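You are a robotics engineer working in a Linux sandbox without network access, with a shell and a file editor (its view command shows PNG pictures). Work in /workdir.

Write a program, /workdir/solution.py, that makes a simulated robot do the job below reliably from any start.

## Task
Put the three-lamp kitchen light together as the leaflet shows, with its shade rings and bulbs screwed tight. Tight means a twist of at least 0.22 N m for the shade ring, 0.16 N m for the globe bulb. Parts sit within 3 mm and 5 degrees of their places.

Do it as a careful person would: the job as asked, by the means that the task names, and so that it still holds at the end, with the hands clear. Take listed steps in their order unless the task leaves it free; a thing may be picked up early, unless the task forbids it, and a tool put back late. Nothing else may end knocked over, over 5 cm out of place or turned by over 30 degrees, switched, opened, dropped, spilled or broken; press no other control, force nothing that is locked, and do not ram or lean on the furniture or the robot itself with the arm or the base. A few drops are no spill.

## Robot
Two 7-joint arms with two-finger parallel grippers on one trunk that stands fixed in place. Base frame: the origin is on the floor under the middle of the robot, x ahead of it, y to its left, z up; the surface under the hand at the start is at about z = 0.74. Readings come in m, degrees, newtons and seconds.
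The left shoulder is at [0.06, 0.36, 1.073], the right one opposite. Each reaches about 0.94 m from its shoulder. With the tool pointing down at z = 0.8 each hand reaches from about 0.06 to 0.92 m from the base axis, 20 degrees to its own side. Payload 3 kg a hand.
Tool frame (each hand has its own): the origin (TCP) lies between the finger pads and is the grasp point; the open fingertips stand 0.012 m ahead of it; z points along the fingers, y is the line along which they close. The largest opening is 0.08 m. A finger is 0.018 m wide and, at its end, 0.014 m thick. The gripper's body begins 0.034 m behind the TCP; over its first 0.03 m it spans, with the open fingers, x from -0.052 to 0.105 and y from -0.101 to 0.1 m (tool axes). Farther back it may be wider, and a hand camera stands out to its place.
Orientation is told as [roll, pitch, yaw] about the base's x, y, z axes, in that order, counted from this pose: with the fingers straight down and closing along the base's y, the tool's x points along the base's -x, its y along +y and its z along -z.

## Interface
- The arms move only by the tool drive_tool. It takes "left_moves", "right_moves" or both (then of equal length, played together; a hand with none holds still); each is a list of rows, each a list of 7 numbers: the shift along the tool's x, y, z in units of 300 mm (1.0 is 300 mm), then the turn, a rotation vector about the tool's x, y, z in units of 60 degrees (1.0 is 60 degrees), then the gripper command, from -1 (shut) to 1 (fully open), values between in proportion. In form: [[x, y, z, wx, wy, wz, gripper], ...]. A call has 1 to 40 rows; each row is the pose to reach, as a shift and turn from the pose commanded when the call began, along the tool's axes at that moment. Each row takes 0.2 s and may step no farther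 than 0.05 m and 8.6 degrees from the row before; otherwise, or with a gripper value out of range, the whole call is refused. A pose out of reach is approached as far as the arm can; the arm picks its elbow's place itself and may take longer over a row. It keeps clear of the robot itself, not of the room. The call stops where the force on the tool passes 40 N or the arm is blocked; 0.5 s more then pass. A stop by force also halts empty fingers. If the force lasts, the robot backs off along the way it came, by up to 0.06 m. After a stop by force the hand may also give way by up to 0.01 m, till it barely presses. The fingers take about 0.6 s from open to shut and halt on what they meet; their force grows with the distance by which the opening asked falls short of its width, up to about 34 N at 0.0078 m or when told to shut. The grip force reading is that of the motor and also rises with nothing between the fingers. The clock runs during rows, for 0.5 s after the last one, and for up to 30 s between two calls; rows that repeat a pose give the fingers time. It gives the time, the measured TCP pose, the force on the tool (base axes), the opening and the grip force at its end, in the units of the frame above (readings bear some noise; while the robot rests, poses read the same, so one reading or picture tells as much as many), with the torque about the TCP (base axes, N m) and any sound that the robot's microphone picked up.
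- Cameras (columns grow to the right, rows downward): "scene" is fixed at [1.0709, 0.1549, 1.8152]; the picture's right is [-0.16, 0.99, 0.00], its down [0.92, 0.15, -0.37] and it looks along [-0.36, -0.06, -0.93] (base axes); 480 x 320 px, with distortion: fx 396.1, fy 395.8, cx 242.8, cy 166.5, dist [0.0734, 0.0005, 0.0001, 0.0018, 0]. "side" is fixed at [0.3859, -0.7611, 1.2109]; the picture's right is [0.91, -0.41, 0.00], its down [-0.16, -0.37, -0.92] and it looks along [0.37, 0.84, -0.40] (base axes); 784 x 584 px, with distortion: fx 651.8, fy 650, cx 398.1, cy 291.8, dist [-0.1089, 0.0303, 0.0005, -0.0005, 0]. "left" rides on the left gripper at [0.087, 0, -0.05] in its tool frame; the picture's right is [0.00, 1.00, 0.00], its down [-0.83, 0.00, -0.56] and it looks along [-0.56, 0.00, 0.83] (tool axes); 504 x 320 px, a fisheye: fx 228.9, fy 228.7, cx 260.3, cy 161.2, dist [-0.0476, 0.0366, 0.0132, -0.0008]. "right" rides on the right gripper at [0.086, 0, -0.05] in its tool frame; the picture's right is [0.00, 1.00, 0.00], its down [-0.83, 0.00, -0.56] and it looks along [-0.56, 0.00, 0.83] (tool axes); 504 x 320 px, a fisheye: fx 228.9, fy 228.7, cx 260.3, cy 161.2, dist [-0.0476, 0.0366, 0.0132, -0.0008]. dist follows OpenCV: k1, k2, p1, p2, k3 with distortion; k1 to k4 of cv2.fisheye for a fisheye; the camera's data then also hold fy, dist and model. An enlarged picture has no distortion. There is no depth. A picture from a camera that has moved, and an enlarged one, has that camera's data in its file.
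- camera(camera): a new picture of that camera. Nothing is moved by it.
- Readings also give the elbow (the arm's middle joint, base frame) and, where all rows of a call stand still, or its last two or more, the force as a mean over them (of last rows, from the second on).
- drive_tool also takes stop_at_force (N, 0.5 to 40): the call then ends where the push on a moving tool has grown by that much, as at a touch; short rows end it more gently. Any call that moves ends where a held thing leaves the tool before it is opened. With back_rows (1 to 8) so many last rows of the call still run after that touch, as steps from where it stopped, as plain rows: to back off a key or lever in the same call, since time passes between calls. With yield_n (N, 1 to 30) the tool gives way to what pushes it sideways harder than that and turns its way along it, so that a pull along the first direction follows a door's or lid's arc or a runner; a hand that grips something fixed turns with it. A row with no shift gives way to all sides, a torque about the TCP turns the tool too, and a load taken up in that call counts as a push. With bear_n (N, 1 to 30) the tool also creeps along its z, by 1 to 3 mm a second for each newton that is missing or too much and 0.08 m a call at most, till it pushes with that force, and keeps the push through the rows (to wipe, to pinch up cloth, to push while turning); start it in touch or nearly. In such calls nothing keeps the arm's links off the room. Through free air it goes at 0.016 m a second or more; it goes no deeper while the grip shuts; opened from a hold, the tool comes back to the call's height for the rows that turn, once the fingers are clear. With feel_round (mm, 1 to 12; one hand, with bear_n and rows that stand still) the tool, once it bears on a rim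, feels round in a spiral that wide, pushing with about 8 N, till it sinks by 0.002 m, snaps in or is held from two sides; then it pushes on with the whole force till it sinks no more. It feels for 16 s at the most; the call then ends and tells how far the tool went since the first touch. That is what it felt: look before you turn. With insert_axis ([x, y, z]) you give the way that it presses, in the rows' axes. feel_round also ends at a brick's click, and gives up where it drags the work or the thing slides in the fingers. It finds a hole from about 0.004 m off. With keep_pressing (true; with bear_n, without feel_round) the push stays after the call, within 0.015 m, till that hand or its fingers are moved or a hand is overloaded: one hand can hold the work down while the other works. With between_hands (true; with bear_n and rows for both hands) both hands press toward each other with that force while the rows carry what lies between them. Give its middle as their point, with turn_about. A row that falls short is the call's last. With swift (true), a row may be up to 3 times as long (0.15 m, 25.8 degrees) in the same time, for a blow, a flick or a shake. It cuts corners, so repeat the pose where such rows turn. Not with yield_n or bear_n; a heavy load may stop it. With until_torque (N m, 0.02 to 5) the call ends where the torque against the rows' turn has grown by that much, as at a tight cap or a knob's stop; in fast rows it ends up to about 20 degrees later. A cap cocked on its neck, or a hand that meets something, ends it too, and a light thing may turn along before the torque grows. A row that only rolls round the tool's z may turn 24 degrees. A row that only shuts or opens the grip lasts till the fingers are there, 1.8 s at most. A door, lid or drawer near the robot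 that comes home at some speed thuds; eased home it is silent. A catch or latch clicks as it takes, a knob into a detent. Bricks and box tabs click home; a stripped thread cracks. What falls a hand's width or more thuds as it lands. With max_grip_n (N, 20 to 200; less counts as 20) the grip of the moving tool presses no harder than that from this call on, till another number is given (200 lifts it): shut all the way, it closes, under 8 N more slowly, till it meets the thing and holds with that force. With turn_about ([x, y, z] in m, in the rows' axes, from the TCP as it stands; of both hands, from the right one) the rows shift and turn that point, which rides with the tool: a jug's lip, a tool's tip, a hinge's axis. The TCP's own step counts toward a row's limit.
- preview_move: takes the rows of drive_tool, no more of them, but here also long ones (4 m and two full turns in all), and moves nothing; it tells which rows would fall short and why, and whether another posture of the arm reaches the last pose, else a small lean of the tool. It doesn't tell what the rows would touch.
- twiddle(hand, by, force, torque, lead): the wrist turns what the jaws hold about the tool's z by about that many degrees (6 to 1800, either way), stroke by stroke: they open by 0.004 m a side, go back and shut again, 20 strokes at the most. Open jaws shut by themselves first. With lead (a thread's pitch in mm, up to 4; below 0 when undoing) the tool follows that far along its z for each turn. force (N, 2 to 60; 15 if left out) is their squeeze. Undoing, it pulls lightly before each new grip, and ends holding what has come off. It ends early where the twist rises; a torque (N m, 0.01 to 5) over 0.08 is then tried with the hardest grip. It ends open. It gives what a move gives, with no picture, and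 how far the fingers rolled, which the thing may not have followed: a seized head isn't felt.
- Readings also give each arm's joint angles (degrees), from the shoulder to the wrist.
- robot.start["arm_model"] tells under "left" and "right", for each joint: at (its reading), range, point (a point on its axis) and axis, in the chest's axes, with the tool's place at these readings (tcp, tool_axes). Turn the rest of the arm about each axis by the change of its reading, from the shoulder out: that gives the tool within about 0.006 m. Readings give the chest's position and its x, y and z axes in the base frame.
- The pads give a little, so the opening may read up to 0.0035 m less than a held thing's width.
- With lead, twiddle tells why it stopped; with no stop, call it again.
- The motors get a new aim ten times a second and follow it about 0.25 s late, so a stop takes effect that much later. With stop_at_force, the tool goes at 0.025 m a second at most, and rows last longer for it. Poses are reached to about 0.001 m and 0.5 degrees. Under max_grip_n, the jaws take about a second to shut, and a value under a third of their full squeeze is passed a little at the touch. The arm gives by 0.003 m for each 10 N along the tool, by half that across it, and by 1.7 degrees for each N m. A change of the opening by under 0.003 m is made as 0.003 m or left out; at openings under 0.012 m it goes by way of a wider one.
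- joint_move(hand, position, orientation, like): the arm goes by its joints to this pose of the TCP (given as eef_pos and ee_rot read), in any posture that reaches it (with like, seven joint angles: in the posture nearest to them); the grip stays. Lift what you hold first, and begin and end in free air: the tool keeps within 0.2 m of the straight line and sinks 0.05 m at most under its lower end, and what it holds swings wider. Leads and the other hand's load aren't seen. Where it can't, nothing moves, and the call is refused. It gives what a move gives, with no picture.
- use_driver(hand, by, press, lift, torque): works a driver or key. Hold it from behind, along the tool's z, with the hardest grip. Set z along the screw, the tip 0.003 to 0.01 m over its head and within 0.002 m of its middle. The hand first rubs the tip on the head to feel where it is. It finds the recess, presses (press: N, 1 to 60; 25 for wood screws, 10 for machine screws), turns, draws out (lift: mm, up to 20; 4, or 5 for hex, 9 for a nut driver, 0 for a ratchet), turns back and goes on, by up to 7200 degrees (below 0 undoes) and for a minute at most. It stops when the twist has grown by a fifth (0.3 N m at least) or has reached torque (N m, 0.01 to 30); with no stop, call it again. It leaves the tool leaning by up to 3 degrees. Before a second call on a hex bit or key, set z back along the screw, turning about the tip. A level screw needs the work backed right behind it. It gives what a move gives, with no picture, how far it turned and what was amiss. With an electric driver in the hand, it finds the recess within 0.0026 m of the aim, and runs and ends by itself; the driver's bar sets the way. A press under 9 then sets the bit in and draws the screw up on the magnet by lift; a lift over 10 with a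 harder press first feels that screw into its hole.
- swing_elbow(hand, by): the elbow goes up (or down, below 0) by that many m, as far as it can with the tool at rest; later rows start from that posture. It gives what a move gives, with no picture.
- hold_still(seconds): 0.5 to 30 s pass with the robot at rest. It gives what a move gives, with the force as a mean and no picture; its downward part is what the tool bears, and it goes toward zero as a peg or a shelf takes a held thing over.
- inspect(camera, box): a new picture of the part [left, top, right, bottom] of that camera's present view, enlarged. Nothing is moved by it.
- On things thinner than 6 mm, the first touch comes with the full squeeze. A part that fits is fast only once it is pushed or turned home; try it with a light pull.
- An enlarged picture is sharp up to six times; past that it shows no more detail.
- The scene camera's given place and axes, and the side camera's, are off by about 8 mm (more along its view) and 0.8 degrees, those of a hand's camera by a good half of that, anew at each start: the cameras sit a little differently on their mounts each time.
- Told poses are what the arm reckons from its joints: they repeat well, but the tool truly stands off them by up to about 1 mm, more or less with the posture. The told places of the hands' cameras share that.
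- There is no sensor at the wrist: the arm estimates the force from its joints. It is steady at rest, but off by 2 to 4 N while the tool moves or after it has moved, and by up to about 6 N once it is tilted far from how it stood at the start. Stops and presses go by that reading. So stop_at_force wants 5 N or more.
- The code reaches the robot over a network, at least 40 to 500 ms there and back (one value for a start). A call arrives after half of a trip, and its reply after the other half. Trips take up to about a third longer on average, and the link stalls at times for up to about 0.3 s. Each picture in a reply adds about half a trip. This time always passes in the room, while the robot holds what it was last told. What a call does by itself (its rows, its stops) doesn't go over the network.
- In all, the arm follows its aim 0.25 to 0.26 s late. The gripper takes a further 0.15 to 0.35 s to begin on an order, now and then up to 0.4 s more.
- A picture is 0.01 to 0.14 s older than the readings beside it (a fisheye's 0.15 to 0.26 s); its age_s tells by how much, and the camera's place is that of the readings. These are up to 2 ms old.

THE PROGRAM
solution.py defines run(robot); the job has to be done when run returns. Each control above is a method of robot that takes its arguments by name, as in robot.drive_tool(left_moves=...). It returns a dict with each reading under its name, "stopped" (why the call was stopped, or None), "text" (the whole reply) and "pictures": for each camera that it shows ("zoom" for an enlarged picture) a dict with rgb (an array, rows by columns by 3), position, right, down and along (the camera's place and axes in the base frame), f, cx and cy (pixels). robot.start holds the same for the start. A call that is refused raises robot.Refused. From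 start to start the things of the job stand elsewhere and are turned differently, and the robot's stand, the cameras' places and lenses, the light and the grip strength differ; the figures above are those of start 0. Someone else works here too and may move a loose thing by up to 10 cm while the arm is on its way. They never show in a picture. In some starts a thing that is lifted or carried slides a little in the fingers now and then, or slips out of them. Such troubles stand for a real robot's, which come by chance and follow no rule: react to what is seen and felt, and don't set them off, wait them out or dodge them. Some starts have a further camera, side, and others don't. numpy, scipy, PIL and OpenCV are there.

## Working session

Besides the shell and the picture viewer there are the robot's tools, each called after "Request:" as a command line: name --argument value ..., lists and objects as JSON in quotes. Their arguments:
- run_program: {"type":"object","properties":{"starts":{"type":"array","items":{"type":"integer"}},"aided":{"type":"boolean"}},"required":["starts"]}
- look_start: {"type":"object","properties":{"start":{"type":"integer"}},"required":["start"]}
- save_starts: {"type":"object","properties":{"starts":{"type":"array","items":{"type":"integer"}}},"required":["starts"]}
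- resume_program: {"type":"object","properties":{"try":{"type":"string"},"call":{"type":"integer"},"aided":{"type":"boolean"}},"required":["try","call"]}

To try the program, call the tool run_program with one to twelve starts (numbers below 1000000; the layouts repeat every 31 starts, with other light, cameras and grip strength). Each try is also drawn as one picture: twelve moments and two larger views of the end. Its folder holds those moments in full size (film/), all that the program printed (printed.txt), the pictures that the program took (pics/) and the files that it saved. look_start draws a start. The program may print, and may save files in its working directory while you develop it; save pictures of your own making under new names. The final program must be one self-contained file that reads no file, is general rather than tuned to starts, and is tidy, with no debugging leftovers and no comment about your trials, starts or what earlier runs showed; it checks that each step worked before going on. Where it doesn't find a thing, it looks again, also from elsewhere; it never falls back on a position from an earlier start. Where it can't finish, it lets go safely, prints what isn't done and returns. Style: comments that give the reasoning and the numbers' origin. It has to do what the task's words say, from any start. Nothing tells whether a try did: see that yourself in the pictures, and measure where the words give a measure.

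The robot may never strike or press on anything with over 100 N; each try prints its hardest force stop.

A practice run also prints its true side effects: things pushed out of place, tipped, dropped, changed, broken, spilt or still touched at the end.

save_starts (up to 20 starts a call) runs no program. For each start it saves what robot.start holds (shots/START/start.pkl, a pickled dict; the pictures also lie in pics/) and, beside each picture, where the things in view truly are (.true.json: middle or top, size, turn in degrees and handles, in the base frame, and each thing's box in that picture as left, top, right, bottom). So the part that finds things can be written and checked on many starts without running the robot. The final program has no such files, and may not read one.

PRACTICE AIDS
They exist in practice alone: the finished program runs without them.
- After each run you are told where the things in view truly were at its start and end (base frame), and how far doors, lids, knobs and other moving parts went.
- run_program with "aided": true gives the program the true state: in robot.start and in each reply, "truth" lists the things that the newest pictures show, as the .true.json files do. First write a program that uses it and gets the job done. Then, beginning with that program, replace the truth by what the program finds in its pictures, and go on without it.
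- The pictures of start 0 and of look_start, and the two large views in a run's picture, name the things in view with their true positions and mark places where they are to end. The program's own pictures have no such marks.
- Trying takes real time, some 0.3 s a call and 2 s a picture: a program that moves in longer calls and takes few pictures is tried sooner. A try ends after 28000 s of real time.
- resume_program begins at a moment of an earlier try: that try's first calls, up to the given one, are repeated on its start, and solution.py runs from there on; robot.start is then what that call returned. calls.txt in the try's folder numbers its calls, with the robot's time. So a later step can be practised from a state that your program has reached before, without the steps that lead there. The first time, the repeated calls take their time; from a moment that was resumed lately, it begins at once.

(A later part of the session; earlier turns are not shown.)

Request:
run_program --starts '[0,3,6,8,31,34,37,39,62,65,68,70]' --aided true

```text
start 0: the program ran to its end; ended at 378 s after 182 calls; force stops 0; side effects: none; picture: runs/014_start0/film.png
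truly, at the start (base frame, m): three-lamp light bar middle [0.808, 0.13, 0.793], turned -97.0 degrees; brass sleeve middle [0.586, 0.347, 0.757], turned -84.0 degrees; barn shade middle [0.654, 0.502, 0.757], turned -98.0 degrees; brass sleeve middle [0.67, 0.304, 0.757], turned -80.0 degrees; barn shade middle [0.882, 0.467, 0.757], turned -100.0 degrees; brass sleeve middle [0.627, 0.211, 0.757], turned -104.0 degrees; barn shade middle [0.824, -0.265, 0.757], turned -90.0 degrees; shade ring middle [0.643, 0.09, 0.748], turned -109.0 degrees; globe bulb middle [0.683, -0.223, 0.783], turned -98.0 degrees; shade ring middle [0.658, 0.007, 0.748], turned -90.0 degrees; globe bulb middle [0.674, -0.287, 0.783], turned -98.0 degrees; shade ring middle [0.631, -0.099, 0.748], turned -108.0 degrees; globe bulb middle [0.665, -0.352, 0.783], turned -98.0 degrees; bulb holder card middle [0.674, -0.287, 0.752], turned -98.0 degrees
truly, at the end (base frame, m): three-lamp light bar middle [0.808, 0.13, 0.793], turned -97.0 degrees; brass sleeve middle [0.586, 0.347, 0.757], turned -84.0 degrees; barn shade middle [0.654, 0.502, 0.757], turned -98.0 degrees; brass sleeve middle [0.67, 0.304, 0.757], turned -80.0 degrees; barn shade middle [0.882, 0.467, 0.757], turned -100.0 degrees; brass sleeve middle [0.627, 0.211, 0.757], turned -104.0 degrees; barn shade middle [0.824, -0.265, 0.757], turned -90.0 degrees; shade ring middle [0.643, 0.09, 0.748], turned -109.0 degrees; globe bulb middle [0.682, -0.223, 0.783], turned -98.0 degrees; shade ring middle [0.658, 0.007, 0.748], turned -90.0 degrees; globe bulb middle [0.672, -0.289, 0.783], turned -110.0 degrees; shade ring middle [0.6, -0.209, 0.748], turned -91.0 degrees; globe bulb middle [0.664, -0.351, 0.783], turned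 -99.0 degrees; bulb holder card middle [0.673, -0.288, 0.752], turned -98.0 degrees
45 n 1 bulb opped: stopped in row 4 (right hand): the held thi at [-0 -1 154]
45     [('[10 64 43]', 0), ('[1 -1 43]', 0), ('[-9 -65 43]', 0)]
372 Giving up: the left arm does not get to its aim
377 {'sleeve': [], 'shade': [], 'ring': [], 'bulb': []}

start 3: the program ran to its end; ended at 324 s after 184 calls; force stops 0; side effects: none; picture: runs/014_start3/film.png
truly, at the start (base frame, m): three-lamp light bar middle [0.788, 0.097, 0.793], turned -79.0 degrees; brass sleeve middle [0.641, 0.334, 0.757], turned -89.0 degrees; barn shade middle [0.653, 0.47, 0.757], turned -82.0 degrees; brass sleeve middle [0.616, 0.256, 0.757], turned -109.0 degrees; barn shade middle [0.841, 0.471, 0.757], turned -75.0 degrees; brass sleeve middle [0.622, 0.176, 0.757], turned -91.0 degrees; barn shade middle [0.778, -0.26, 0.757], turned -57.0 degrees; shade ring middle [0.634, 0.084, 0.748], turned -89.0 degrees; globe bulb middle [0.61, -0.19, 0.783], turned -94.0 degrees; shade ring middle [0.616, -0.001, 0.748], turned -88.0 degrees; globe bulb middle [0.605, -0.255, 0.783], turned -94.0 degrees; shade ring middle [0.649, -0.1, 0.748], turned -107.0 degrees; globe bulb middle [0.6, -0.32, 0.783], turned -94.0 degrees; bulb holder card middle [0.605, -0.255, 0.752], turned -94.0 degrees
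truly, at the end (base frame, m): 
320 Giving up: the left arm does not get to its aim
324 {'sleeve': [], 'shade': [], 'ring': [], 'bulb': []}

start 6: the program ran to its end; ended at 490 s after 284 calls; force stops 0; side effects: none; picture: runs/014_start6/film.png
truly, at the start (base frame, m): three-lamp light bar middle [0.809, 0.119, 0.793], turned -90.0 degrees; brass sleeve middle [0.702, 0.322, 0.757], turned -79.0 degrees; barn shade middle [0.663, 0.463, 0.757], turned -78.0 degrees; brass sleeve middle [0.616, 0.259, 0.757], turned -108.0 degrees; barn shade middle [0.936, 0.49, 0.757], turned -88.0 degrees; brass sleeve middle [0.723, 0.138, 0.757], turned -85.0 degrees; barn shade middle [0.871, -0.29, 0.757], turned -71.0 degrees; shade ring middle [0.634, 0.175, 0.748], turned -79.0 degrees; globe bulb middle [0.678, -0.19, 0.783], turned -110.0 degrees; shade ring middle [0.608, 0.069, 0.748], turned -73.0 degrees; globe bulb middle [0.657, -0.251, 0.783], turned -110.0 degrees; shade ring middle [0.605, -0.042, 0.748], turned -111.0 degrees; globe bulb middle [0.635, -0.312, 0.783], turned -110.0 degrees; bulb holder card middle [0.657, -0.251, 0.752], turned -110.0 degrees
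truly, at the end (base frame, m): three-lamp light bar middle [0.809, 0.119, 0.793], turned -90.0 degrees; brass sleeve middle [0.702, 0.321, 0.757], turned -79.0 degrees; barn shade middle [0.663, 0.463, 0.757], turned -78.0 degrees; brass sleeve middle [0.705, 0.253, 0.757], turned -105.0 degrees; barn shade middle [0.936, 0.49, 0.757], turned -88.0 degrees; brass sleeve middle [0.723, 0.139, 0.757], turned -86.0 degrees; barn shade middle [0.871, -0.29, 0.757], turned -71.0 degrees; shade ring middle [0.634, 0.176, 0.748], turned -79.0 degrees; globe bulb middle [0.677, -0.191, 0.783], turned -110.0 degrees; shade ring middle [0.607, 0.069, 0.748], turned -74.0 degrees; globe bulb middle [0.658, -0.252, 0.783], turned -112.0 degrees; shade ring middle [0.606, -0.041, 0.748], turned -112.0 degrees; globe bulb middle [0.636, -0.313, 0.783], turned -110.0 degrees; bulb holder card middle [0.657, -0.252, 0.752], turned -109.0 degrees
398 moved sleeve
490 {'sleeve': [], 'shade': [], 'ring': [], 'bulb': []}

start 8: the program ran to its end; ended at 310 s after 184 calls; force stops 0; side effects: none; picture: runs/014_start8/film.png
truly, at the start (base frame, m): three-lamp light bar middle [0.822, 0.108, 0.793], turned -91.0 degrees; brass sleeve middle [0.623, 0.337, 0.757], turned -120.0 degrees; barn shade middle [0.655, 0.508, 0.757], turned -79.0 degrees; brass sleeve middle [0.702, 0.268, 0.757], turned -76.0 degrees; barn shade middle [0.883, 0.468, 0.757], turned -79.0 degrees; brass sleeve middle [0.72, 0.039, 0.757], turned -56.0 degrees; barn shade middle [0.909, -0.246, 0.757], turned -82.0 degrees; shade ring middle [0.6, 0.164, 0.748], turned -82.0 degrees; globe bulb middle [0.609, -0.202, 0.783], turned -70.0 degrees; shade ring middle [0.627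, 0.021, 0.748], turned -96.0 degrees; globe bulb middle [0.631, -0.263, 0.783], turned -70.0 degrees; shade ring middle [0.721, -0.05, 0.748], turned -125.0 degrees; globe bulb middle [0.653, -0.324, 0.783], turned -70.0 degrees; bulb holder card middle [0.631, -0.263, 0.752], turned -70.0 degrees
truly, at the end (base frame, m): three-lamp light bar middle [0.822, 0.108, 0.793], turned -91.0 degrees; brass sleeve middle [0.623, 0.337, 0.757], turned -120.0 degrees; barn shade middle [0.655, 0.508, 0.757], turned -79.0 degrees; brass sleeve middle [0.702, 0.268, 0.757], turned -76.0 degrees; barn shade middle [0.883, 0.468, 0.757], turned -79.0 degrees; brass sleeve middle [0.72, 0.039, 0.757], turned -56.0 degrees; barn shade middle [0.909, -0.246, 0.757], turned -82.0 degrees; shade ring middle [0.6, 0.164, 0.748], turned -82.0 degrees; globe bulb middle [0.609, -0.201, 0.783], turned -71.0 degrees; shade ring middle [0.627, 0.021, 0.748], turned -96.0 degrees; globe bulb middle [0.63, -0.262, 0.783], turned -70.0 degrees; shade ring middle [0.722, -0.098, 0.748], turned -125.0 degrees; globe bulb middle [0.653, -0.323, 0.783], turned -71.0 degrees; bulb holder card middle [0.631, -0.262, 0.752], turned -71.0 degrees
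305 Giving up: the left arm does not get to its aim
310 {'sleeve': [], 'shade': [], 'ring': [], 'bulb': []}

start 31: the program ran to its end; ended at 344 s after 184 calls; force stops 0; side effects: none; picture: runs/014_start31/film.png
truly, at the start (base frame, m): three-lamp light bar middle [0.808, 0.13, 0.793], turned -97.0 degrees; brass sleeve middle [0.586, 0.347, 0.757], turned -84.0 degrees; barn shade middle [0.654, 0.502, 0.757], turned -98.0 degrees; brass sleeve middle [0.67, 0.304, 0.757], turned -80.0 degrees; barn shade middle [0.882, 0.467, 0.757], turned -100.0 degrees; brass sleeve middle [0.627, 0.211, 0.757], turned -104.0 degrees; barn shade middle [0.824, -0.265, 0.757], turned -90.0 degrees; shade ring middle [0.643, 0.09, 0.748], turned -109.0 degrees; globe bulb middle [0.683, -0.223, 0.783], turned -98.0 degrees; shade ring middle [0.658, 0.007, 0.748], turned -90.0 degrees; globe bulb middle [0.674, -0.287, 0.783], turned -98.0 degrees; shade ring middle [0.631, -0.099, 0.748], turned -108.0 degrees; globe bulb middle [0.665, -0.352, 0.783], turned -98.0 degrees; bulb holder card middle [0.674, -0.287, 0.752], turned -98.0 degrees
truly, at the end (base frame, m): three-lamp light bar middle [0.808, 0.13, 0.793], turned -97.0 degrees; brass sleeve middle [0.586, 0.347, 0.757], turned -84.0 degrees; barn shade middle [0.654, 0.502, 0.757], turned -98.0 degrees; brass sleeve middle [0.67, 0.304, 0.757], turned -80.0 degrees; barn shade middle [0.882, 0.467, 0.757], turned -100.0 degrees; brass sleeve middle [0.627, 0.211, 0.757], turned -104.0 degrees; barn shade middle [0.824, -0.265, 0.757], turned -90.0 degrees; shade ring middle [0.643, 0.09, 0.748], turned -109.0 degrees; globe bulb middle [0.686, -0.225, 0.783], turned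 -99.0 degrees; shade ring middle [0.658, 0.007, 0.748], turned -90.0 degrees; globe bulb middle [0.677, -0.288, 0.783], turned -100.0 degrees; shade ring middle [0.642, -0.207, 0.763], turned -89.0 degrees; globe bulb middle [0.668, -0.354, 0.783], turned -98.0 degrees; bulb holder card middle [0.676, -0.288, 0.752], turned -98.0 degrees
339 Giving up: the left arm does not get to its aim
344 {'sleeve': [], 'shade': [], 'ring': [], 'bulb': []}

start 34: the program ran to its end; ended at 491 s after 288 calls; force stops 0; side effects: none; picture: runs/014_start34/film.png
truly, at the start (base frame, m): three-lamp light bar middle [0.788, 0.097, 0.793], turned -79.0 degrees; brass sleeve middle [0.641, 0.334, 0.757], turned -89.0 degrees; barn shade middle [0.653, 0.47, 0.757], turned -82.0 degrees; brass sleeve middle [0.616, 0.256, 0.757], turned -109.0 degrees; barn shade middle [0.841, 0.471, 0.757], turned -75.0 degrees; brass sleeve middle [0.622, 0.176, 0.757], turned -91.0 degrees; barn shade middle [0.778, -0.26, 0.757], turned -57.0 degrees; shade ring middle [0.634, 0.084, 0.748], turned -89.0 degrees; globe bulb middle [0.61, -0.19, 0.783], turned -94.0 degrees; shade ring middle [0.616, -0.001, 0.748], turned -88.0 degrees; globe bulb middle [0.605, -0.255, 0.783], turned -94.0 degrees; shade ring middle [0.649, -0.1, 0.748], turned -107.0 degrees; globe bulb middle [0.6, -0.32, 0.783], turned -94.0 degrees; bulb holder card middle [0.605, -0.255, 0.752], turned -94.0 degrees
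truly, at the end (base frame, m): three-lamp light bar middle [0.788, 0.097, 0.793], turned -79.0 degrees; brass sleeve middle [0.641, 0.334, 0.757], turned -87.0 degrees; barn shade middle [0.653, 0.47, 0.757], turned -82.0 degrees; brass sleeve middle [0.615, 0.254, 0.757], turned -110.0 degrees; barn shade middle [0.841, 0.471, 0.757], turned -75.0 degrees; brass sleeve middle [0.622, 0.177, 0.757], turned -91.0 degrees; barn shade middle [0.778, -0.26, 0.757], turned -57.0 degrees; shade ring middle [0.635, 0.083, 0.748], turned -89.0 degrees; globe bulb middle [0.609, -0.189, 0.783], turned -91.0 degrees; shade ring middle [0.615, -0.001, 0.748], turned -88.0 degrees; globe bulb middle [0.603, -0.252, 0.783], turned -95.0 degrees; shade ring middle [0.696, -0.136, 0.748], turned -103.0 degrees; globe bulb middle [0.6, -0.319, 0.783], turned -96.0 degrees; bulb holder card middle [0.604, -0.254, 0.752], turned -94.0 degrees
241 n 11 bulb opped: stopped in row 5 (right hand): the held thi at [-0 -1 162]
241     [('[10 130 43]', 0), ('[4 65 43]', 0), ('[0 -1 43]', 0)]
254 n 12 bulb opped: stopped in row 5 (right hand): the held thi at [0 -0 180]
254     [('[-1 -1 43]', 0), ('[-6 -65 43]', 0), ('[-10 -131 43]', 0)]
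296 n 14 ring t get to its aim at [2 -2 28]
296     [('[47 -36 8]', 0)]
375 n 18 sleeve pped: stopped in row 5 (left hand): the held thing at [-1 0 133]
375     [('[0 0 17]', 0)]
491 {'sleeve': [], 'shade': [], 'ring': [], 'bulb': []}

start 37: the program ran to its end; ended at 468 s after 257 calls; force stops 0; side effects: none; picture: runs/014_start37/film.png
truly, at the start (base frame, m): three-lamp light bar middle [0.809, 0.119, 0.793], turned -90.0 degrees; brass sleeve middle [0.702, 0.322, 0.757], turned -79.0 degrees; barn shade middle [0.663, 0.463, 0.757], turned -78.0 degrees; brass sleeve middle [0.616, 0.259, 0.757], turned -108.0 degrees; barn shade middle [0.936, 0.49, 0.757], turned -88.0 degrees; brass sleeve middle [0.723, 0.138, 0.757], turned -85.0 degrees; barn shade middle [0.871, -0.29, 0.757], turned -71.0 degrees; shade ring middle [0.634, 0.175, 0.748], turned -79.0 degrees; globe bulb middle [0.678, -0.19, 0.783], turned -110.0 degrees; shade ring middle [0.608, 0.069, 0.748], turned -73.0 degrees; globe bulb middle [0.657, -0.251, 0.783], turned -110.0 degrees; shade ring middle [0.605, -0.042, 0.748], turned -111.0 degrees; globe bulb middle [0.635, -0.312, 0.783], turned -110.0 degrees; bulb holder card middle [0.657, -0.251, 0.752], turned -110.0 degrees
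truly, at the end (base frame, m): three-lamp light bar middle [0.809, 0.119, 0.793], turned -90.0 degrees; brass sleeve middle [0.718, 0.23, 0.757], turned -77.0 degrees; barn shade middle [0.663, 0.463, 0.757], turned -78.0 degrees; brass sleeve middle [0.615, 0.259, 0.757], turned -107.0 degrees; barn shade middle [0.936, 0.49, 0.757], turned -88.0 degrees; brass sleeve middle [0.724, 0.138, 0.757], turned -85.0 degrees; barn shade middle [0.871, -0.29, 0.757], turned -71.0 degrees; shade ring middle [0.634, 0.175, 0.748], turned -79.0 degrees; globe bulb middle [0.68, -0.189, 0.783], turned -115.0 degrees; shade ring middle [0.608, 0.068, 0.748], turned -74.0 degrees; globe bulb middle [0.658, -0.252, 0.783], turned -111.0 degrees; shade ring middle [0.607, -0.043, 0.748], turned -111.0 degrees; globe bulb middle [0.631, -0.306, 0.783], turned -103.0 degrees; bulb holder card middle [0.657, -0.251, 0.752], turned -110.0 degrees
191 n 8 bulb opped: stopped in row 5 (right hand): the held thi at [-0 0 168]
191     [('[44 123 43]', 0), ('[23 61 43]', 0), ('[-4 7 43]', 18)]
192 n 9 bulb o room at the bulb at [-23 -61 236]
192     [('[21 62 43]', 0), ('[0 0 43]', 0), ('[-27 -54 43]', 18)]
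223 n 11 bulb o room at the bulb at [22 62 103]
223     [('[22 62 43]', 0), ('[0 0 43]', 0), ('[-27 -54 43]', 18)]
249 n 13 bulb o room at the bulb at [22 62 104]
249     [('[22 63 43]', 0), ('[0 0 43]', 0), ('[-27 -54 43]', 18)]
349 moved sleeve
468 {'sleeve': [], 'shade': [], 'ring': [], 'bulb': []}

start 39: the program ran to its end; ended at 328 s after 184 calls; force stops 0; side effects: none; picture: runs/014_start39/film.png
truly, at the start (base frame, m): three-lamp light bar middle [0.822, 0.108, 0.793], turned -91.0 degrees; brass sleeve middle [0.623, 0.337, 0.757], turned -120.0 degrees; barn shade middle [0.655, 0.508, 0.757], turned -79.0 degrees; brass sleeve middle [0.702, 0.268, 0.757], turned -76.0 degrees; barn shade middle [0.883, 0.468, 0.757], turned -79.0 degrees; brass sleeve middle [0.72, 0.039, 0.757], turned -56.0 degrees; barn shade middle [0.909, -0.246, 0.757], turned -82.0 degrees; shade ring middle [0.6, 0.164, 0.748], turned -82.0 degrees; globe bulb middle [0.609, -0.202, 0.783], turned -70.0 degrees; shade ring middle [0.627, 0.021, 0.748], turned -96.0 degrees; globe bulb middle [0.631, -0.263, 0.783], turned -70.0 degrees; shade ring middle [0.721, -0.05, 0.748], turned -125.0 degrees; globe bulb middle [0.653, -0.324, 0.783], turned -70.0 degrees; bulb holder card middle [0.631, -0.263, 0.752], turned -70.0 degrees
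truly, at the end (base frame, m): three-lamp light bar middle [0.822, 0.108, 0.793], turned -91.0 degrees; brass sleeve middle [0.623, 0.337, 0.757], turned -120.0 degrees; barn shade middle [0.655, 0.508, 0.757], turned -79.0 degrees; brass sleeve middle [0.702, 0.268, 0.757], turned -76.0 degrees; barn shade middle [0.883, 0.468, 0.757], turned -79.0 degrees; brass sleeve middle [0.72, 0.039, 0.757], turned -56.0 degrees; barn shade middle [0.909, -0.246, 0.757], turned -82.0 degrees; shade ring middle [0.6, 0.164, 0.748], turned -82.0 degrees; globe bulb middle [0.608, -0.198, 0.783], turned -69.0 degrees; shade ring middle [0.627, 0.021, 0.748], turned -96.0 degrees; globe bulb middle [0.63, -0.26, 0.783], turned -70.0 degrees; shade ring middle [0.718, -0.1, 0.748], turned -128.0 degrees; globe bulb middle [0.652, -0.323, 0.783], turned -71.0 degrees; bulb holder card middle [0.63, -0.261, 0.752], turned -70.0 degrees
324 Giving up: the left arm does not get to its aim
328 {'sleeve': [], 'shade': [], 'ring': [], 'bulb': []}

start 62: the program ran to its end; ended at 313 s after 184 calls; force stops 0; side effects: none; picture: runs/014_start62/film.png
truly, at the start (base frame, m): three-lamp light bar middle [0.808, 0.13, 0.793], turned -97.0 degrees; brass sleeve middle [0.586, 0.347, 0.757], turned -84.0 degrees; barn shade middle [0.654, 0.502, 0.757], turned -98.0 degrees; brass sleeve middle [0.67, 0.304, 0.757], turned -80.0 degrees; barn shade middle [0.882, 0.467, 0.757], turned -100.0 degrees; brass sleeve middle [0.627, 0.211, 0.757], turned -104.0 degrees; barn shade middle [0.824, -0.265, 0.757], turned -90.0 degrees; shade ring middle [0.643, 0.09, 0.748], turned -109.0 degrees; globe bulb middle [0.683, -0.223, 0.783], turned -98.0 degrees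; shade ring middle [0.658, 0.007, 0.748], turned -90.0 degrees; globe bulb middle [0.674, -0.287, 0.783], turned -98.0 degrees; shade ring middle [0.631, -0.099, 0.748], turned -108.0 degrees; globe bulb middle [0.665, -0.352, 0.783], turned -98.0 degrees; bulb holder card middle [0.674, -0.287, 0.752], turned -98.0 degrees
truly, at the end (base frame, m): three-lamp light bar middle [0.808, 0.13, 0.793], turned -97.0 degrees; brass sleeve middle [0.586, 0.347, 0.757], turned -84.0 degrees; barn shade middle [0.654, 0.502, 0.757], turned -98.0 degrees; brass sleeve middle [0.67, 0.304, 0.757], turned -80.0 degrees; barn shade middle [0.882, 0.467, 0.757], turned -100.0 degrees; brass sleeve middle [0.627, 0.211, 0.757], turned -104.0 degrees; barn shade middle [0.824, -0.265, 0.757], turned -90.0 degrees; shade ring middle [0.643, 0.09, 0.748], turned -109.0 degrees; globe bulb middle [0.681, -0.218, 0.783], turned -98.0 degrees; shade ring middle [0.658, 0.007, 0.748], turned -90.0 degrees; globe bulb middle [0.672, -0.282, 0.783], turned -98.0 degrees; shade ring middle [0.593, -0.204, 0.748], turned -110.0 degrees; globe bulb middle [0.662, -0.346, 0.783], turned -96.0 degrees; bulb holder card middle [0.673, -0.283, 0.752], turned -98.0 degrees
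308 Giving up: the left arm does not get to its aim
313 {'sleeve': [], 'shade': [], 'ring': [], 'bulb': []}

start 65: the program ran to its end; ended at 379 s after 185 calls; force stops 0; side effects: none; picture: runs/014_start65/film.png
truly, at the start (base frame, m): three-lamp light bar middle [0.788, 0.097, 0.793], turned -79.0 degrees; brass sleeve middle [0.641, 0.334, 0.757], turned -89.0 degrees; barn shade middle [0.653, 0.47, 0.757], turned -82.0 degrees; brass sleeve middle [0.616, 0.256, 0.757], turned -109.0 degrees; barn shade middle [0.841, 0.471, 0.757], turned -75.0 degrees; brass sleeve middle [0.622, 0.176, 0.757], turned -91.0 degrees; barn shade middle [0.778, -0.26, 0.757], turned -57.0 degrees; shade ring middle [0.634, 0.084, 0.748], turned -89.0 degrees; globe bulb middle [0.61, -0.19, 0.783], turned -94.0 degrees; shade ring middle [0.616, -0.001, 0.748], turned -88.0 degrees; globe bulb middle [0.605, -0.255, 0.783], turned -94.0 degrees; shade ring middle [0.649, -0.1, 0.748], turned -107.0 degrees; globe bulb middle [0.6, -0.32, 0.783], turned -94.0 degrees; bulb holder card middle [0.605, -0.255, 0.752], turned -94.0 degrees
truly, at the end (base frame, m): three-lamp light bar middle [0.788, 0.097, 0.793], turned -79.0 degrees; brass sleeve middle [0.641, 0.334, 0.757], turned -89.0 degrees; barn shade middle [0.653, 0.47, 0.757], turned -82.0 degrees; brass sleeve middle [0.616, 0.256, 0.757], turned -109.0 degrees; barn shade middle [0.841, 0.471, 0.757], turned -75.0 degrees; brass sleeve middle [0.622, 0.176, 0.757], turned -91.0 degrees; barn shade middle [0.778, -0.26, 0.757], turned -57.0 degrees; shade ring middle [0.634, 0.084, 0.748], turned -89.0 degrees; globe bulb middle [0.604, -0.188, 0.783], turned -96.0 degrees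; shade ring middle [0.616, -0.001, 0.748], turned -88.0 degrees; globe bulb middle [0.605, -0.254, 0.783], turned -94.0 degrees; shade ring middle [0.655, -0.193, 0.763], turned -101.0 degrees; globe bulb middle [0.6, -0.319, 0.783], turned -93.0 degrees; bulb holder card middle [0.605, -0.254, 0.752], turned -94.0 degrees
374 Giving up: the left arm does not get to its aim
379 {'sleeve': [], 'shade': [], 'ring': [], 'bulb': []}

start 68: the program ran to its end; ended at 502 s after 287 calls; force stops 0; side effects: none; picture: runs/014_start68/film.png
truly, at the start (base frame, m): three-lamp light bar middle [0.809, 0.119, 0.793], turned -90.0 degrees; brass sleeve middle [0.702, 0.322, 0.757], turned -79.0 degrees; barn shade middle [0.663, 0.463, 0.757], turned -78.0 degrees; brass sleeve middle [0.616, 0.259, 0.757], turned -108.0 degrees; barn shade middle [0.936, 0.49, 0.757], turned -88.0 degrees; brass sleeve middle [0.723, 0.138, 0.757], turned -85.0 degrees; barn shade middle [0.871, -0.29, 0.757], turned -71.0 degrees; shade ring middle [0.634, 0.175, 0.748], turned -79.0 degrees; globe bulb middle [0.678, -0.19, 0.783], turned -110.0 degrees; shade ring middle [0.608, 0.069, 0.748], turned -73.0 degrees; globe bulb middle [0.657, -0.251, 0.783], turned -110.0 degrees; shade ring middle [0.605, -0.042, 0.748], turned -111.0 degrees; globe bulb middle [0.635, -0.312, 0.783], turned -110.0 degrees; bulb holder card middle [0.657, -0.251, 0.752], turned -110.0 degrees
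truly, at the end (base frame, m): three-lamp light bar middle [0.809, 0.119, 0.793], turned -90.0 degrees; brass sleeve middle [0.702, 0.322, 0.757], turned -78.0 degrees; barn shade middle [0.663, 0.463, 0.757], turned -78.0 degrees; brass sleeve middle [0.616, 0.259, 0.757], turned -107.0 degrees; barn shade middle [0.936, 0.49, 0.757], turned -88.0 degrees; brass sleeve middle [0.732, 0.158, 0.757], turned -85.0 degrees; barn shade middle [0.871, -0.29, 0.757], turned -71.0 degrees; shade ring middle [0.633, 0.175, 0.748], turned -75.0 degrees; globe bulb middle [0.676, -0.189, 0.783], turned -110.0 degrees; shade ring middle [0.608, 0.07, 0.748], turned -73.0 degrees; globe bulb middle [0.655, -0.252, 0.783], turned -110.0 degrees; shade ring middle [0.606, -0.04, 0.748], turned -111.0 degrees; globe bulb middle [0.633, -0.311, 0.783], turned -109.0 degrees; bulb holder card middle [0.655, -0.251, 0.752], turned -109.0 degrees
38 n 1 bulb opped: stopped in row 6 (right hand): the held thi at [0 0 184]
38     [('[21 62 43]', 0), ('[0 -1 43]', 0), ('[-21 -61 43]', 0)]
375 n 17 ring pped: stopped in row 15 (left hand): the held thin at [0 -1 51]
375     [('[1 1 8]', 0)]
434 n 20 sleeve pped: stopped in row 5 (left hand): the held thing at [0 1 151]
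434     [('[9 21 17]', 0)]
502 {'sleeve': [], 'shade': [], 'ring': [], 'bulb': []}

start 70: the program ran to its end; ended at 367 s after 185 calls; force stops 0; side effects: none; picture: runs/014_start70/film.png
truly, at the start (base frame, m): three-lamp light bar middle [0.822, 0.109, 0.793], turned -91.0 degrees; brass sleeve middle [0.622, 0.337, 0.757], turned -120.0 degrees; barn shade middle [0.655, 0.508, 0.757], turned -79.0 degrees; brass sleeve middle [0.702, 0.268, 0.757], turned -76.0 degrees; barn shade middle [0.882, 0.468, 0.757], turned -79.0 degrees; brass sleeve middle [0.72, 0.039, 0.757], turned -56.0 degrees; barn shade middle [0.909, -0.245, 0.757], turned -82.0 degrees; shade ring middle [0.6, 0.164, 0.748], turned -82.0 degrees; globe bulb middle [0.609, -0.202, 0.783], turned -70.0 degrees; shade ring middle [0.627, 0.021, 0.748], turned -96.0 degrees; globe bulb middle [0.631, -0.263, 0.783], turned -70.0 degrees; shade ring middle [0.721, -0.05, 0.748], turned -125.0 degrees; globe bulb middle [0.653, -0.324, 0.783], turned -70.0 degrees; bulb holder card middle [0.631, -0.263, 0.752], turned -70.0 degrees
truly, at the end (base frame, m): three-lamp light bar middle [0.822, 0.109, 0.793], turned -91.0 degrees; brass sleeve middle [0.622, 0.337, 0.757], turned -120.0 degrees; barn shade middle [0.655, 0.508, 0.757], turned -79.0 degrees; brass sleeve middle [0.702, 0.268, 0.757], turned -76.0 degrees; barn shade middle [0.882, 0.468, 0.757], turned -79.0 degrees; brass sleeve middle [0.72, 0.039, 0.757], turned -56.0 degrees; barn shade middle [0.909, -0.245, 0.757], turned -82.0 degrees; shade ring middle [0.6, 0.164, 0.748], turned -82.0 degrees; globe bulb middle [0.612, -0.201, 0.783], turned -69.0 degrees; shade ring middle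 [0.627, 0.021, 0.748], turned -96.0 degrees; globe bulb middle [0.634, -0.261, 0.783], turned -70.0 degrees; shade ring middle [0.712, -0.103, 0.748], turned -120.0 degrees; globe bulb middle [0.656, -0.323, 0.783], turned -71.0 degrees; bulb holder card middle [0.633, -0.262, 0.752], turned -70.0 degrees
362 Giving up: the left arm does not get to its aim
367 {'sleeve': [], 'shade': [], 'ring': [], 'bulb': []}
```

```bash
cd /workdir && awk '$1>=268 && $1<=300' runs/014_start34/log.txt | cut -c1-200; echo; awk '$1>=355 && $1<=378' runs/014_start68/log.txt | cut -c1-200; grep -h CARRIED runs/014_start{0,34,37,68,3,8}/log.txt | awk '{print $3,$4,$5,$6,$7}' | tr '\n' ';'; grep -c heard runs/014*/log.txt
```

```text
 269.0   c163 r n5 {'stop_at_force': 7} [603.7 -252.1 798.1] [0.0 0.0 59.3] j7 -40.6 F [-0.8 0.5 0.9] Tz 0.06 w 46.7 22.7  
 270.9   c164 r n1  [603.6 -252.1 798.1] [0.0 0.0 59.3] j7 -40.6 F [-0.8 0.6 1.2] Tz 0.06 w 61.8 0.1  
 272.1   c165 r n5  [604.7 -251.8 848.0] [0.0 0.0 59.3] j7 -42.2 F [-0.6 0.3 -1.1] Tz -0.07 w 61.8 0.2  
 273.6   c167 r n19  [469.8 -499.6 1050.2] [-0.1 -0.1 -19.2] j7 0.3 F [-1.1 0.1 1.1] Tz 0.0 w 61.8 0.0  
 278.2   c168 l n26  [648.5 -100.7 812.1] [0.0 -0.1 -103.9] j7 -61.8 F [-1.7 0.7 0.1] Tz 0.14 w 68.0 0.0  
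 284.0   c170 l n5  [650.0 -101.5 768.4] [1.0 -0.3 -103.8] j7 -61.3 F [-2.1 4.4 11.0] Tz 0.04 w 67.5 0.1  
 285.7   c171 l n4  [650.5 -101.7 768.1] [1.4 -0.3 -104.0] j7 -61.4 F [-3.8 4.1 23.6] Tz 0.1 w 67.0 0.2  
 287.1   c172 l n4  [651.1 -101.9 768.4] [1.1 -0.3 -104.2] j7 -61.8 F [-5.4 3.0 34.3] Tz 0.21 w 66.7 0.0  
 288.5   c173 l n1  [650.3 -101.9 768.0] [1.2 -0.3 -104.2] j7 -61.6 F [-8.1 4.8 34.6] Tz 0.04 w 68.2 0.2  
 289.7   c175 l n9  [657.2 -103.6 957.8] [-2.2 0.4 -104.2] j7 -63.2 F [-0.1 0.8 0.5] Tz 0.16 w 69.8 0.1  
 294.7   c176 l n5  [651.4 -102.0 979.0] [1.1 -0.3 -104.2] j7 -62.3 F [-0.2 1.4 -1.0] Tz 0.2 w 69.8 0.1  
 296.3 PRINT n 14 ring t get to its aim at [2 -2 28]
 296.3 PRINT     [('[47 -36 8]', 0)]
 296.3   c179 l n17  [616.8 -0.3 810.7] [0.1 0.1 -51.0] j7 -17.7 F [-1.0 0.8 0.9] Tz 0.08 w 69.8 0.0  

 358.1   c208 l n5  [605.1 -40.9 760.4] [-0.1 -0.1 -36.3] j7 8.0 F [-0.5 -0.8 0.8] Tz -0.09 w 67.8 0.0  
 359.9   c209 l n1 {'max_grip_n': 200} [605.2 -40.8 760.6] [-0.1 -0.1 -36.3] j7 8.0 F [-0.6 -1.0 0.9] Tz -0.1 w 51.7 22.0  
 361.6   c210 l n15  [604.8 -190.7 939.5] [-0.1 -0.1 -36.3] j7 13.8 F [0.9 0.7 0.1] Tz -0.07 w 51.5 21.5  
 365.2   c211 l n15  [605.3 -41.6 790.9] [0.0 0.1 -36.3] j7 8.2 F [-0.9 -0.4 1.0] Tz -0.12 w 21.5 0.0 STOP stopped in row 15 (left hand): the held thing left the tool; the commanded pose is now the me
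 369.0   c212 l n1  [605.3 -41.6 790.9] [0.0 0.1 -36.4] j7 8.2 F [-0.9 -0.3 1.0] Tz -0.12 w 69.8 0.0  
 370.4   c214 l n8  [605.4 -41.5 980.7] [0.0 0.1 -36.4] j7 5.2 F [-0.3 -0.4 0.9] Tz -0.1 w 69.8 0.1  
 375.2 PRINT n 17 ring pped: stopped in row 15 (left hand): the held thin at [0 -1 51]
 375.2 PRINT     [('[1 1 8]', 0)]
 375.2   c217 l n19  [702.4 322.2 816.0] [-0.3 -0.1 -3.6] j7 0.8 F [1.8 0.4 1.3] Tz 0.0 w 63.8 0.0  
bulb [0.0 0.0 -0.5] 0;bulb [0.0 0.0 -0.5] 0;bulb [1.0 0.0 -0.5] 0;bulb [1.0 1.0 -0.5] 0;bulb [0.0 0.0 0.5] 0;bulb [1.0 0.0 -0.5] 1;bulb [1.0 1.0 -0.5] 0;bulb [1.0 -1.0 0.5] 0;bulb [0.0 0.0 -0.5] 1;bulb [0.0 0.0 0.5] 0;bulb [0.0 0.0 -0.5] 1;bulb [0.0 0.0 -0.5] 1;bulb [1.0 -1.0 -0.5] 1;bulb [0.0 0.0 0.5] 0;bulb [0.0 0.0 0.5] 0;bulb [-1.0 0.0 0.5] 0;bulb [0.0 0.0 -0.5] 0;bulb [-1.0 0.0 -0.5] 0;bulb [0.0 -1.0 0.5] 1;bulb [-1.0 0.0 0.5] 0;bulb [0.0 -1.0 -0.5] 0;bulb [0.0 -1.0 -0.5] 0;bulb [-1.0 -1.0 0.5] 0;bulb [0.0 0.0 -0.5] 0;bulb [0.0 -1.0 -0.5] 0;ring [1.0 0.0 0.0] 0;ring [0.0 1.0 1.0] 0;ring [1.0 0.0 0.0] 0;sleeve [1.0 2.0 0.5] 0;sleeve [0.0 0.0 -0.5] 0;sleeve [-1.0 1.0 -0.5] 0;sleeve [-1.0 0.0 -0.5] 0;sleeve [0.0 0.0 -0.5] 0;bulb [0.0 0.0 -0.5] 0;bulb [-1.0 0.0 -0.5] 0;bulb [0.0 0.0 -0.5] 0;bulb [0.0 1.0 0.5] 1;bulb [-1.0 0.0 0.5] 1;bulb [0.0 0.0 0.5] 0;bulb [0.0 0.0 -0.5] 0;bulb [0.0 0.0 -4.5] 0;bulb [-1.0 0.0 0.5] 1;bulb [0.0 0.0 -0.5] 0;ring [0.0 0.0 0.0] 0;ring [0.0 0.0 0.0] 0;ring [-1.0 1.0 0.0] 0;ring [-1.0 0.0 0.0] 0;sleeve [0.0 0.0 0.5] 1;sleeve [0.0 0.0 0.5] 0;sleeve [0.0 -1.0 -0.5] 0;sleeve [0.0 0.0 -0.5] 1;sleeve [-1.0 0.0 -0.5] 0;bulb [1.0 0.0 0.5] 0;bulb [0.0 -1.0 0.5] 0;bulb [0.0 0.0 0.5] 0;bulb [0.0 -1.0 0.5] 0;bulb [0.0 0.0 0.5] 0;bulb [1.0 -1.0 1.5] 0;bulb [0.0 0.0 0.5] 0;bulb [0.0 0.0 0.5] 1;bulb [0.0 0.0 -0.5] 0;bulb [0.0 0.0 -0.5]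 1;bulb [1.0 0.0 -0.5] 0;bulb [0.0 0.0 0.5] 0;bulb [0.0 0.0 0.5] 0;ring [1.0 -1.0 -5.0] 0;ring [1.0 0.0 -7.0] 0;ring [0.0 0.0 0.0] 0;sleeve [0.0 0.0 0.5] 0;sleeve [0.0 0.0 -0.5] 0;sleeve [0.0 1.0 -0.5] 0;sleeve [0.0 0.0 0.5] 0;sleeve [0.0 1.0 1.5] 0;bulb [0.0 0.0 -0.5] 0;bulb [1.0 0.0 0.5] 0;bulb [0.0 0.0 -0.5] 0;bulb [0.0 -1.0 0.5] 1;bulb [0.0 0.0 0.5] 1;bulb [1.0 0.0 -0.5] 1;bulb [0.0 -1.0 -0.5] 0;bulb [1.0 0.0 0.5] 0;bulb [0.0 0.0 0.5] 1;bulb [0.0 -1.0 -0.5] 0;bulb [1.0 -1.0 1.5] 1;bulb [0.0 0.0 0.5] 1;bulb [1.0 0.0 -0.5] 0;bulb [1.0 0.0 -0.5] 0;bulb [0.0 -1.0 0.5] 0;bulb [0.0 0.0 -0.5] 0;bulb [0.0 -1.0 0.5] 1;bulb [1.0 -1.0 1.5] 0;bulb [0.0 0.0 1.5] 0;bulb [0.0 0.0 -0.5] 0;bulb [1.0 0.0 0.5] 0;bulb [0.0 0.0 0.5] 0;bulb [0.0 0.0 0.5] 0;bulb [-1.0 0.0 -0.5] 1;bulb [1.0 0.0 0.5] 0;bulb [0.0 -1.0 1.5] 0;bulb [0.0 0.0 0.5] 0;bulb [-1.0 1.0 -0.5] 0;runs/014_start0/log.txt:0
runs/014_start3/log.txt:1
runs/014_start31/log.txt:1
runs/014_start34/log.txt:0
runs/014_start37/log.txt:0
runs/014_start39/log.txt:1
runs/014_start6/log.txt:0
runs/014_start62/log.txt:1
runs/014_start65/log.txt:1
runs/014_start68/log.txt:0
runs/014_start70/log.txt:1
runs/014_start8/log.txt:1
```

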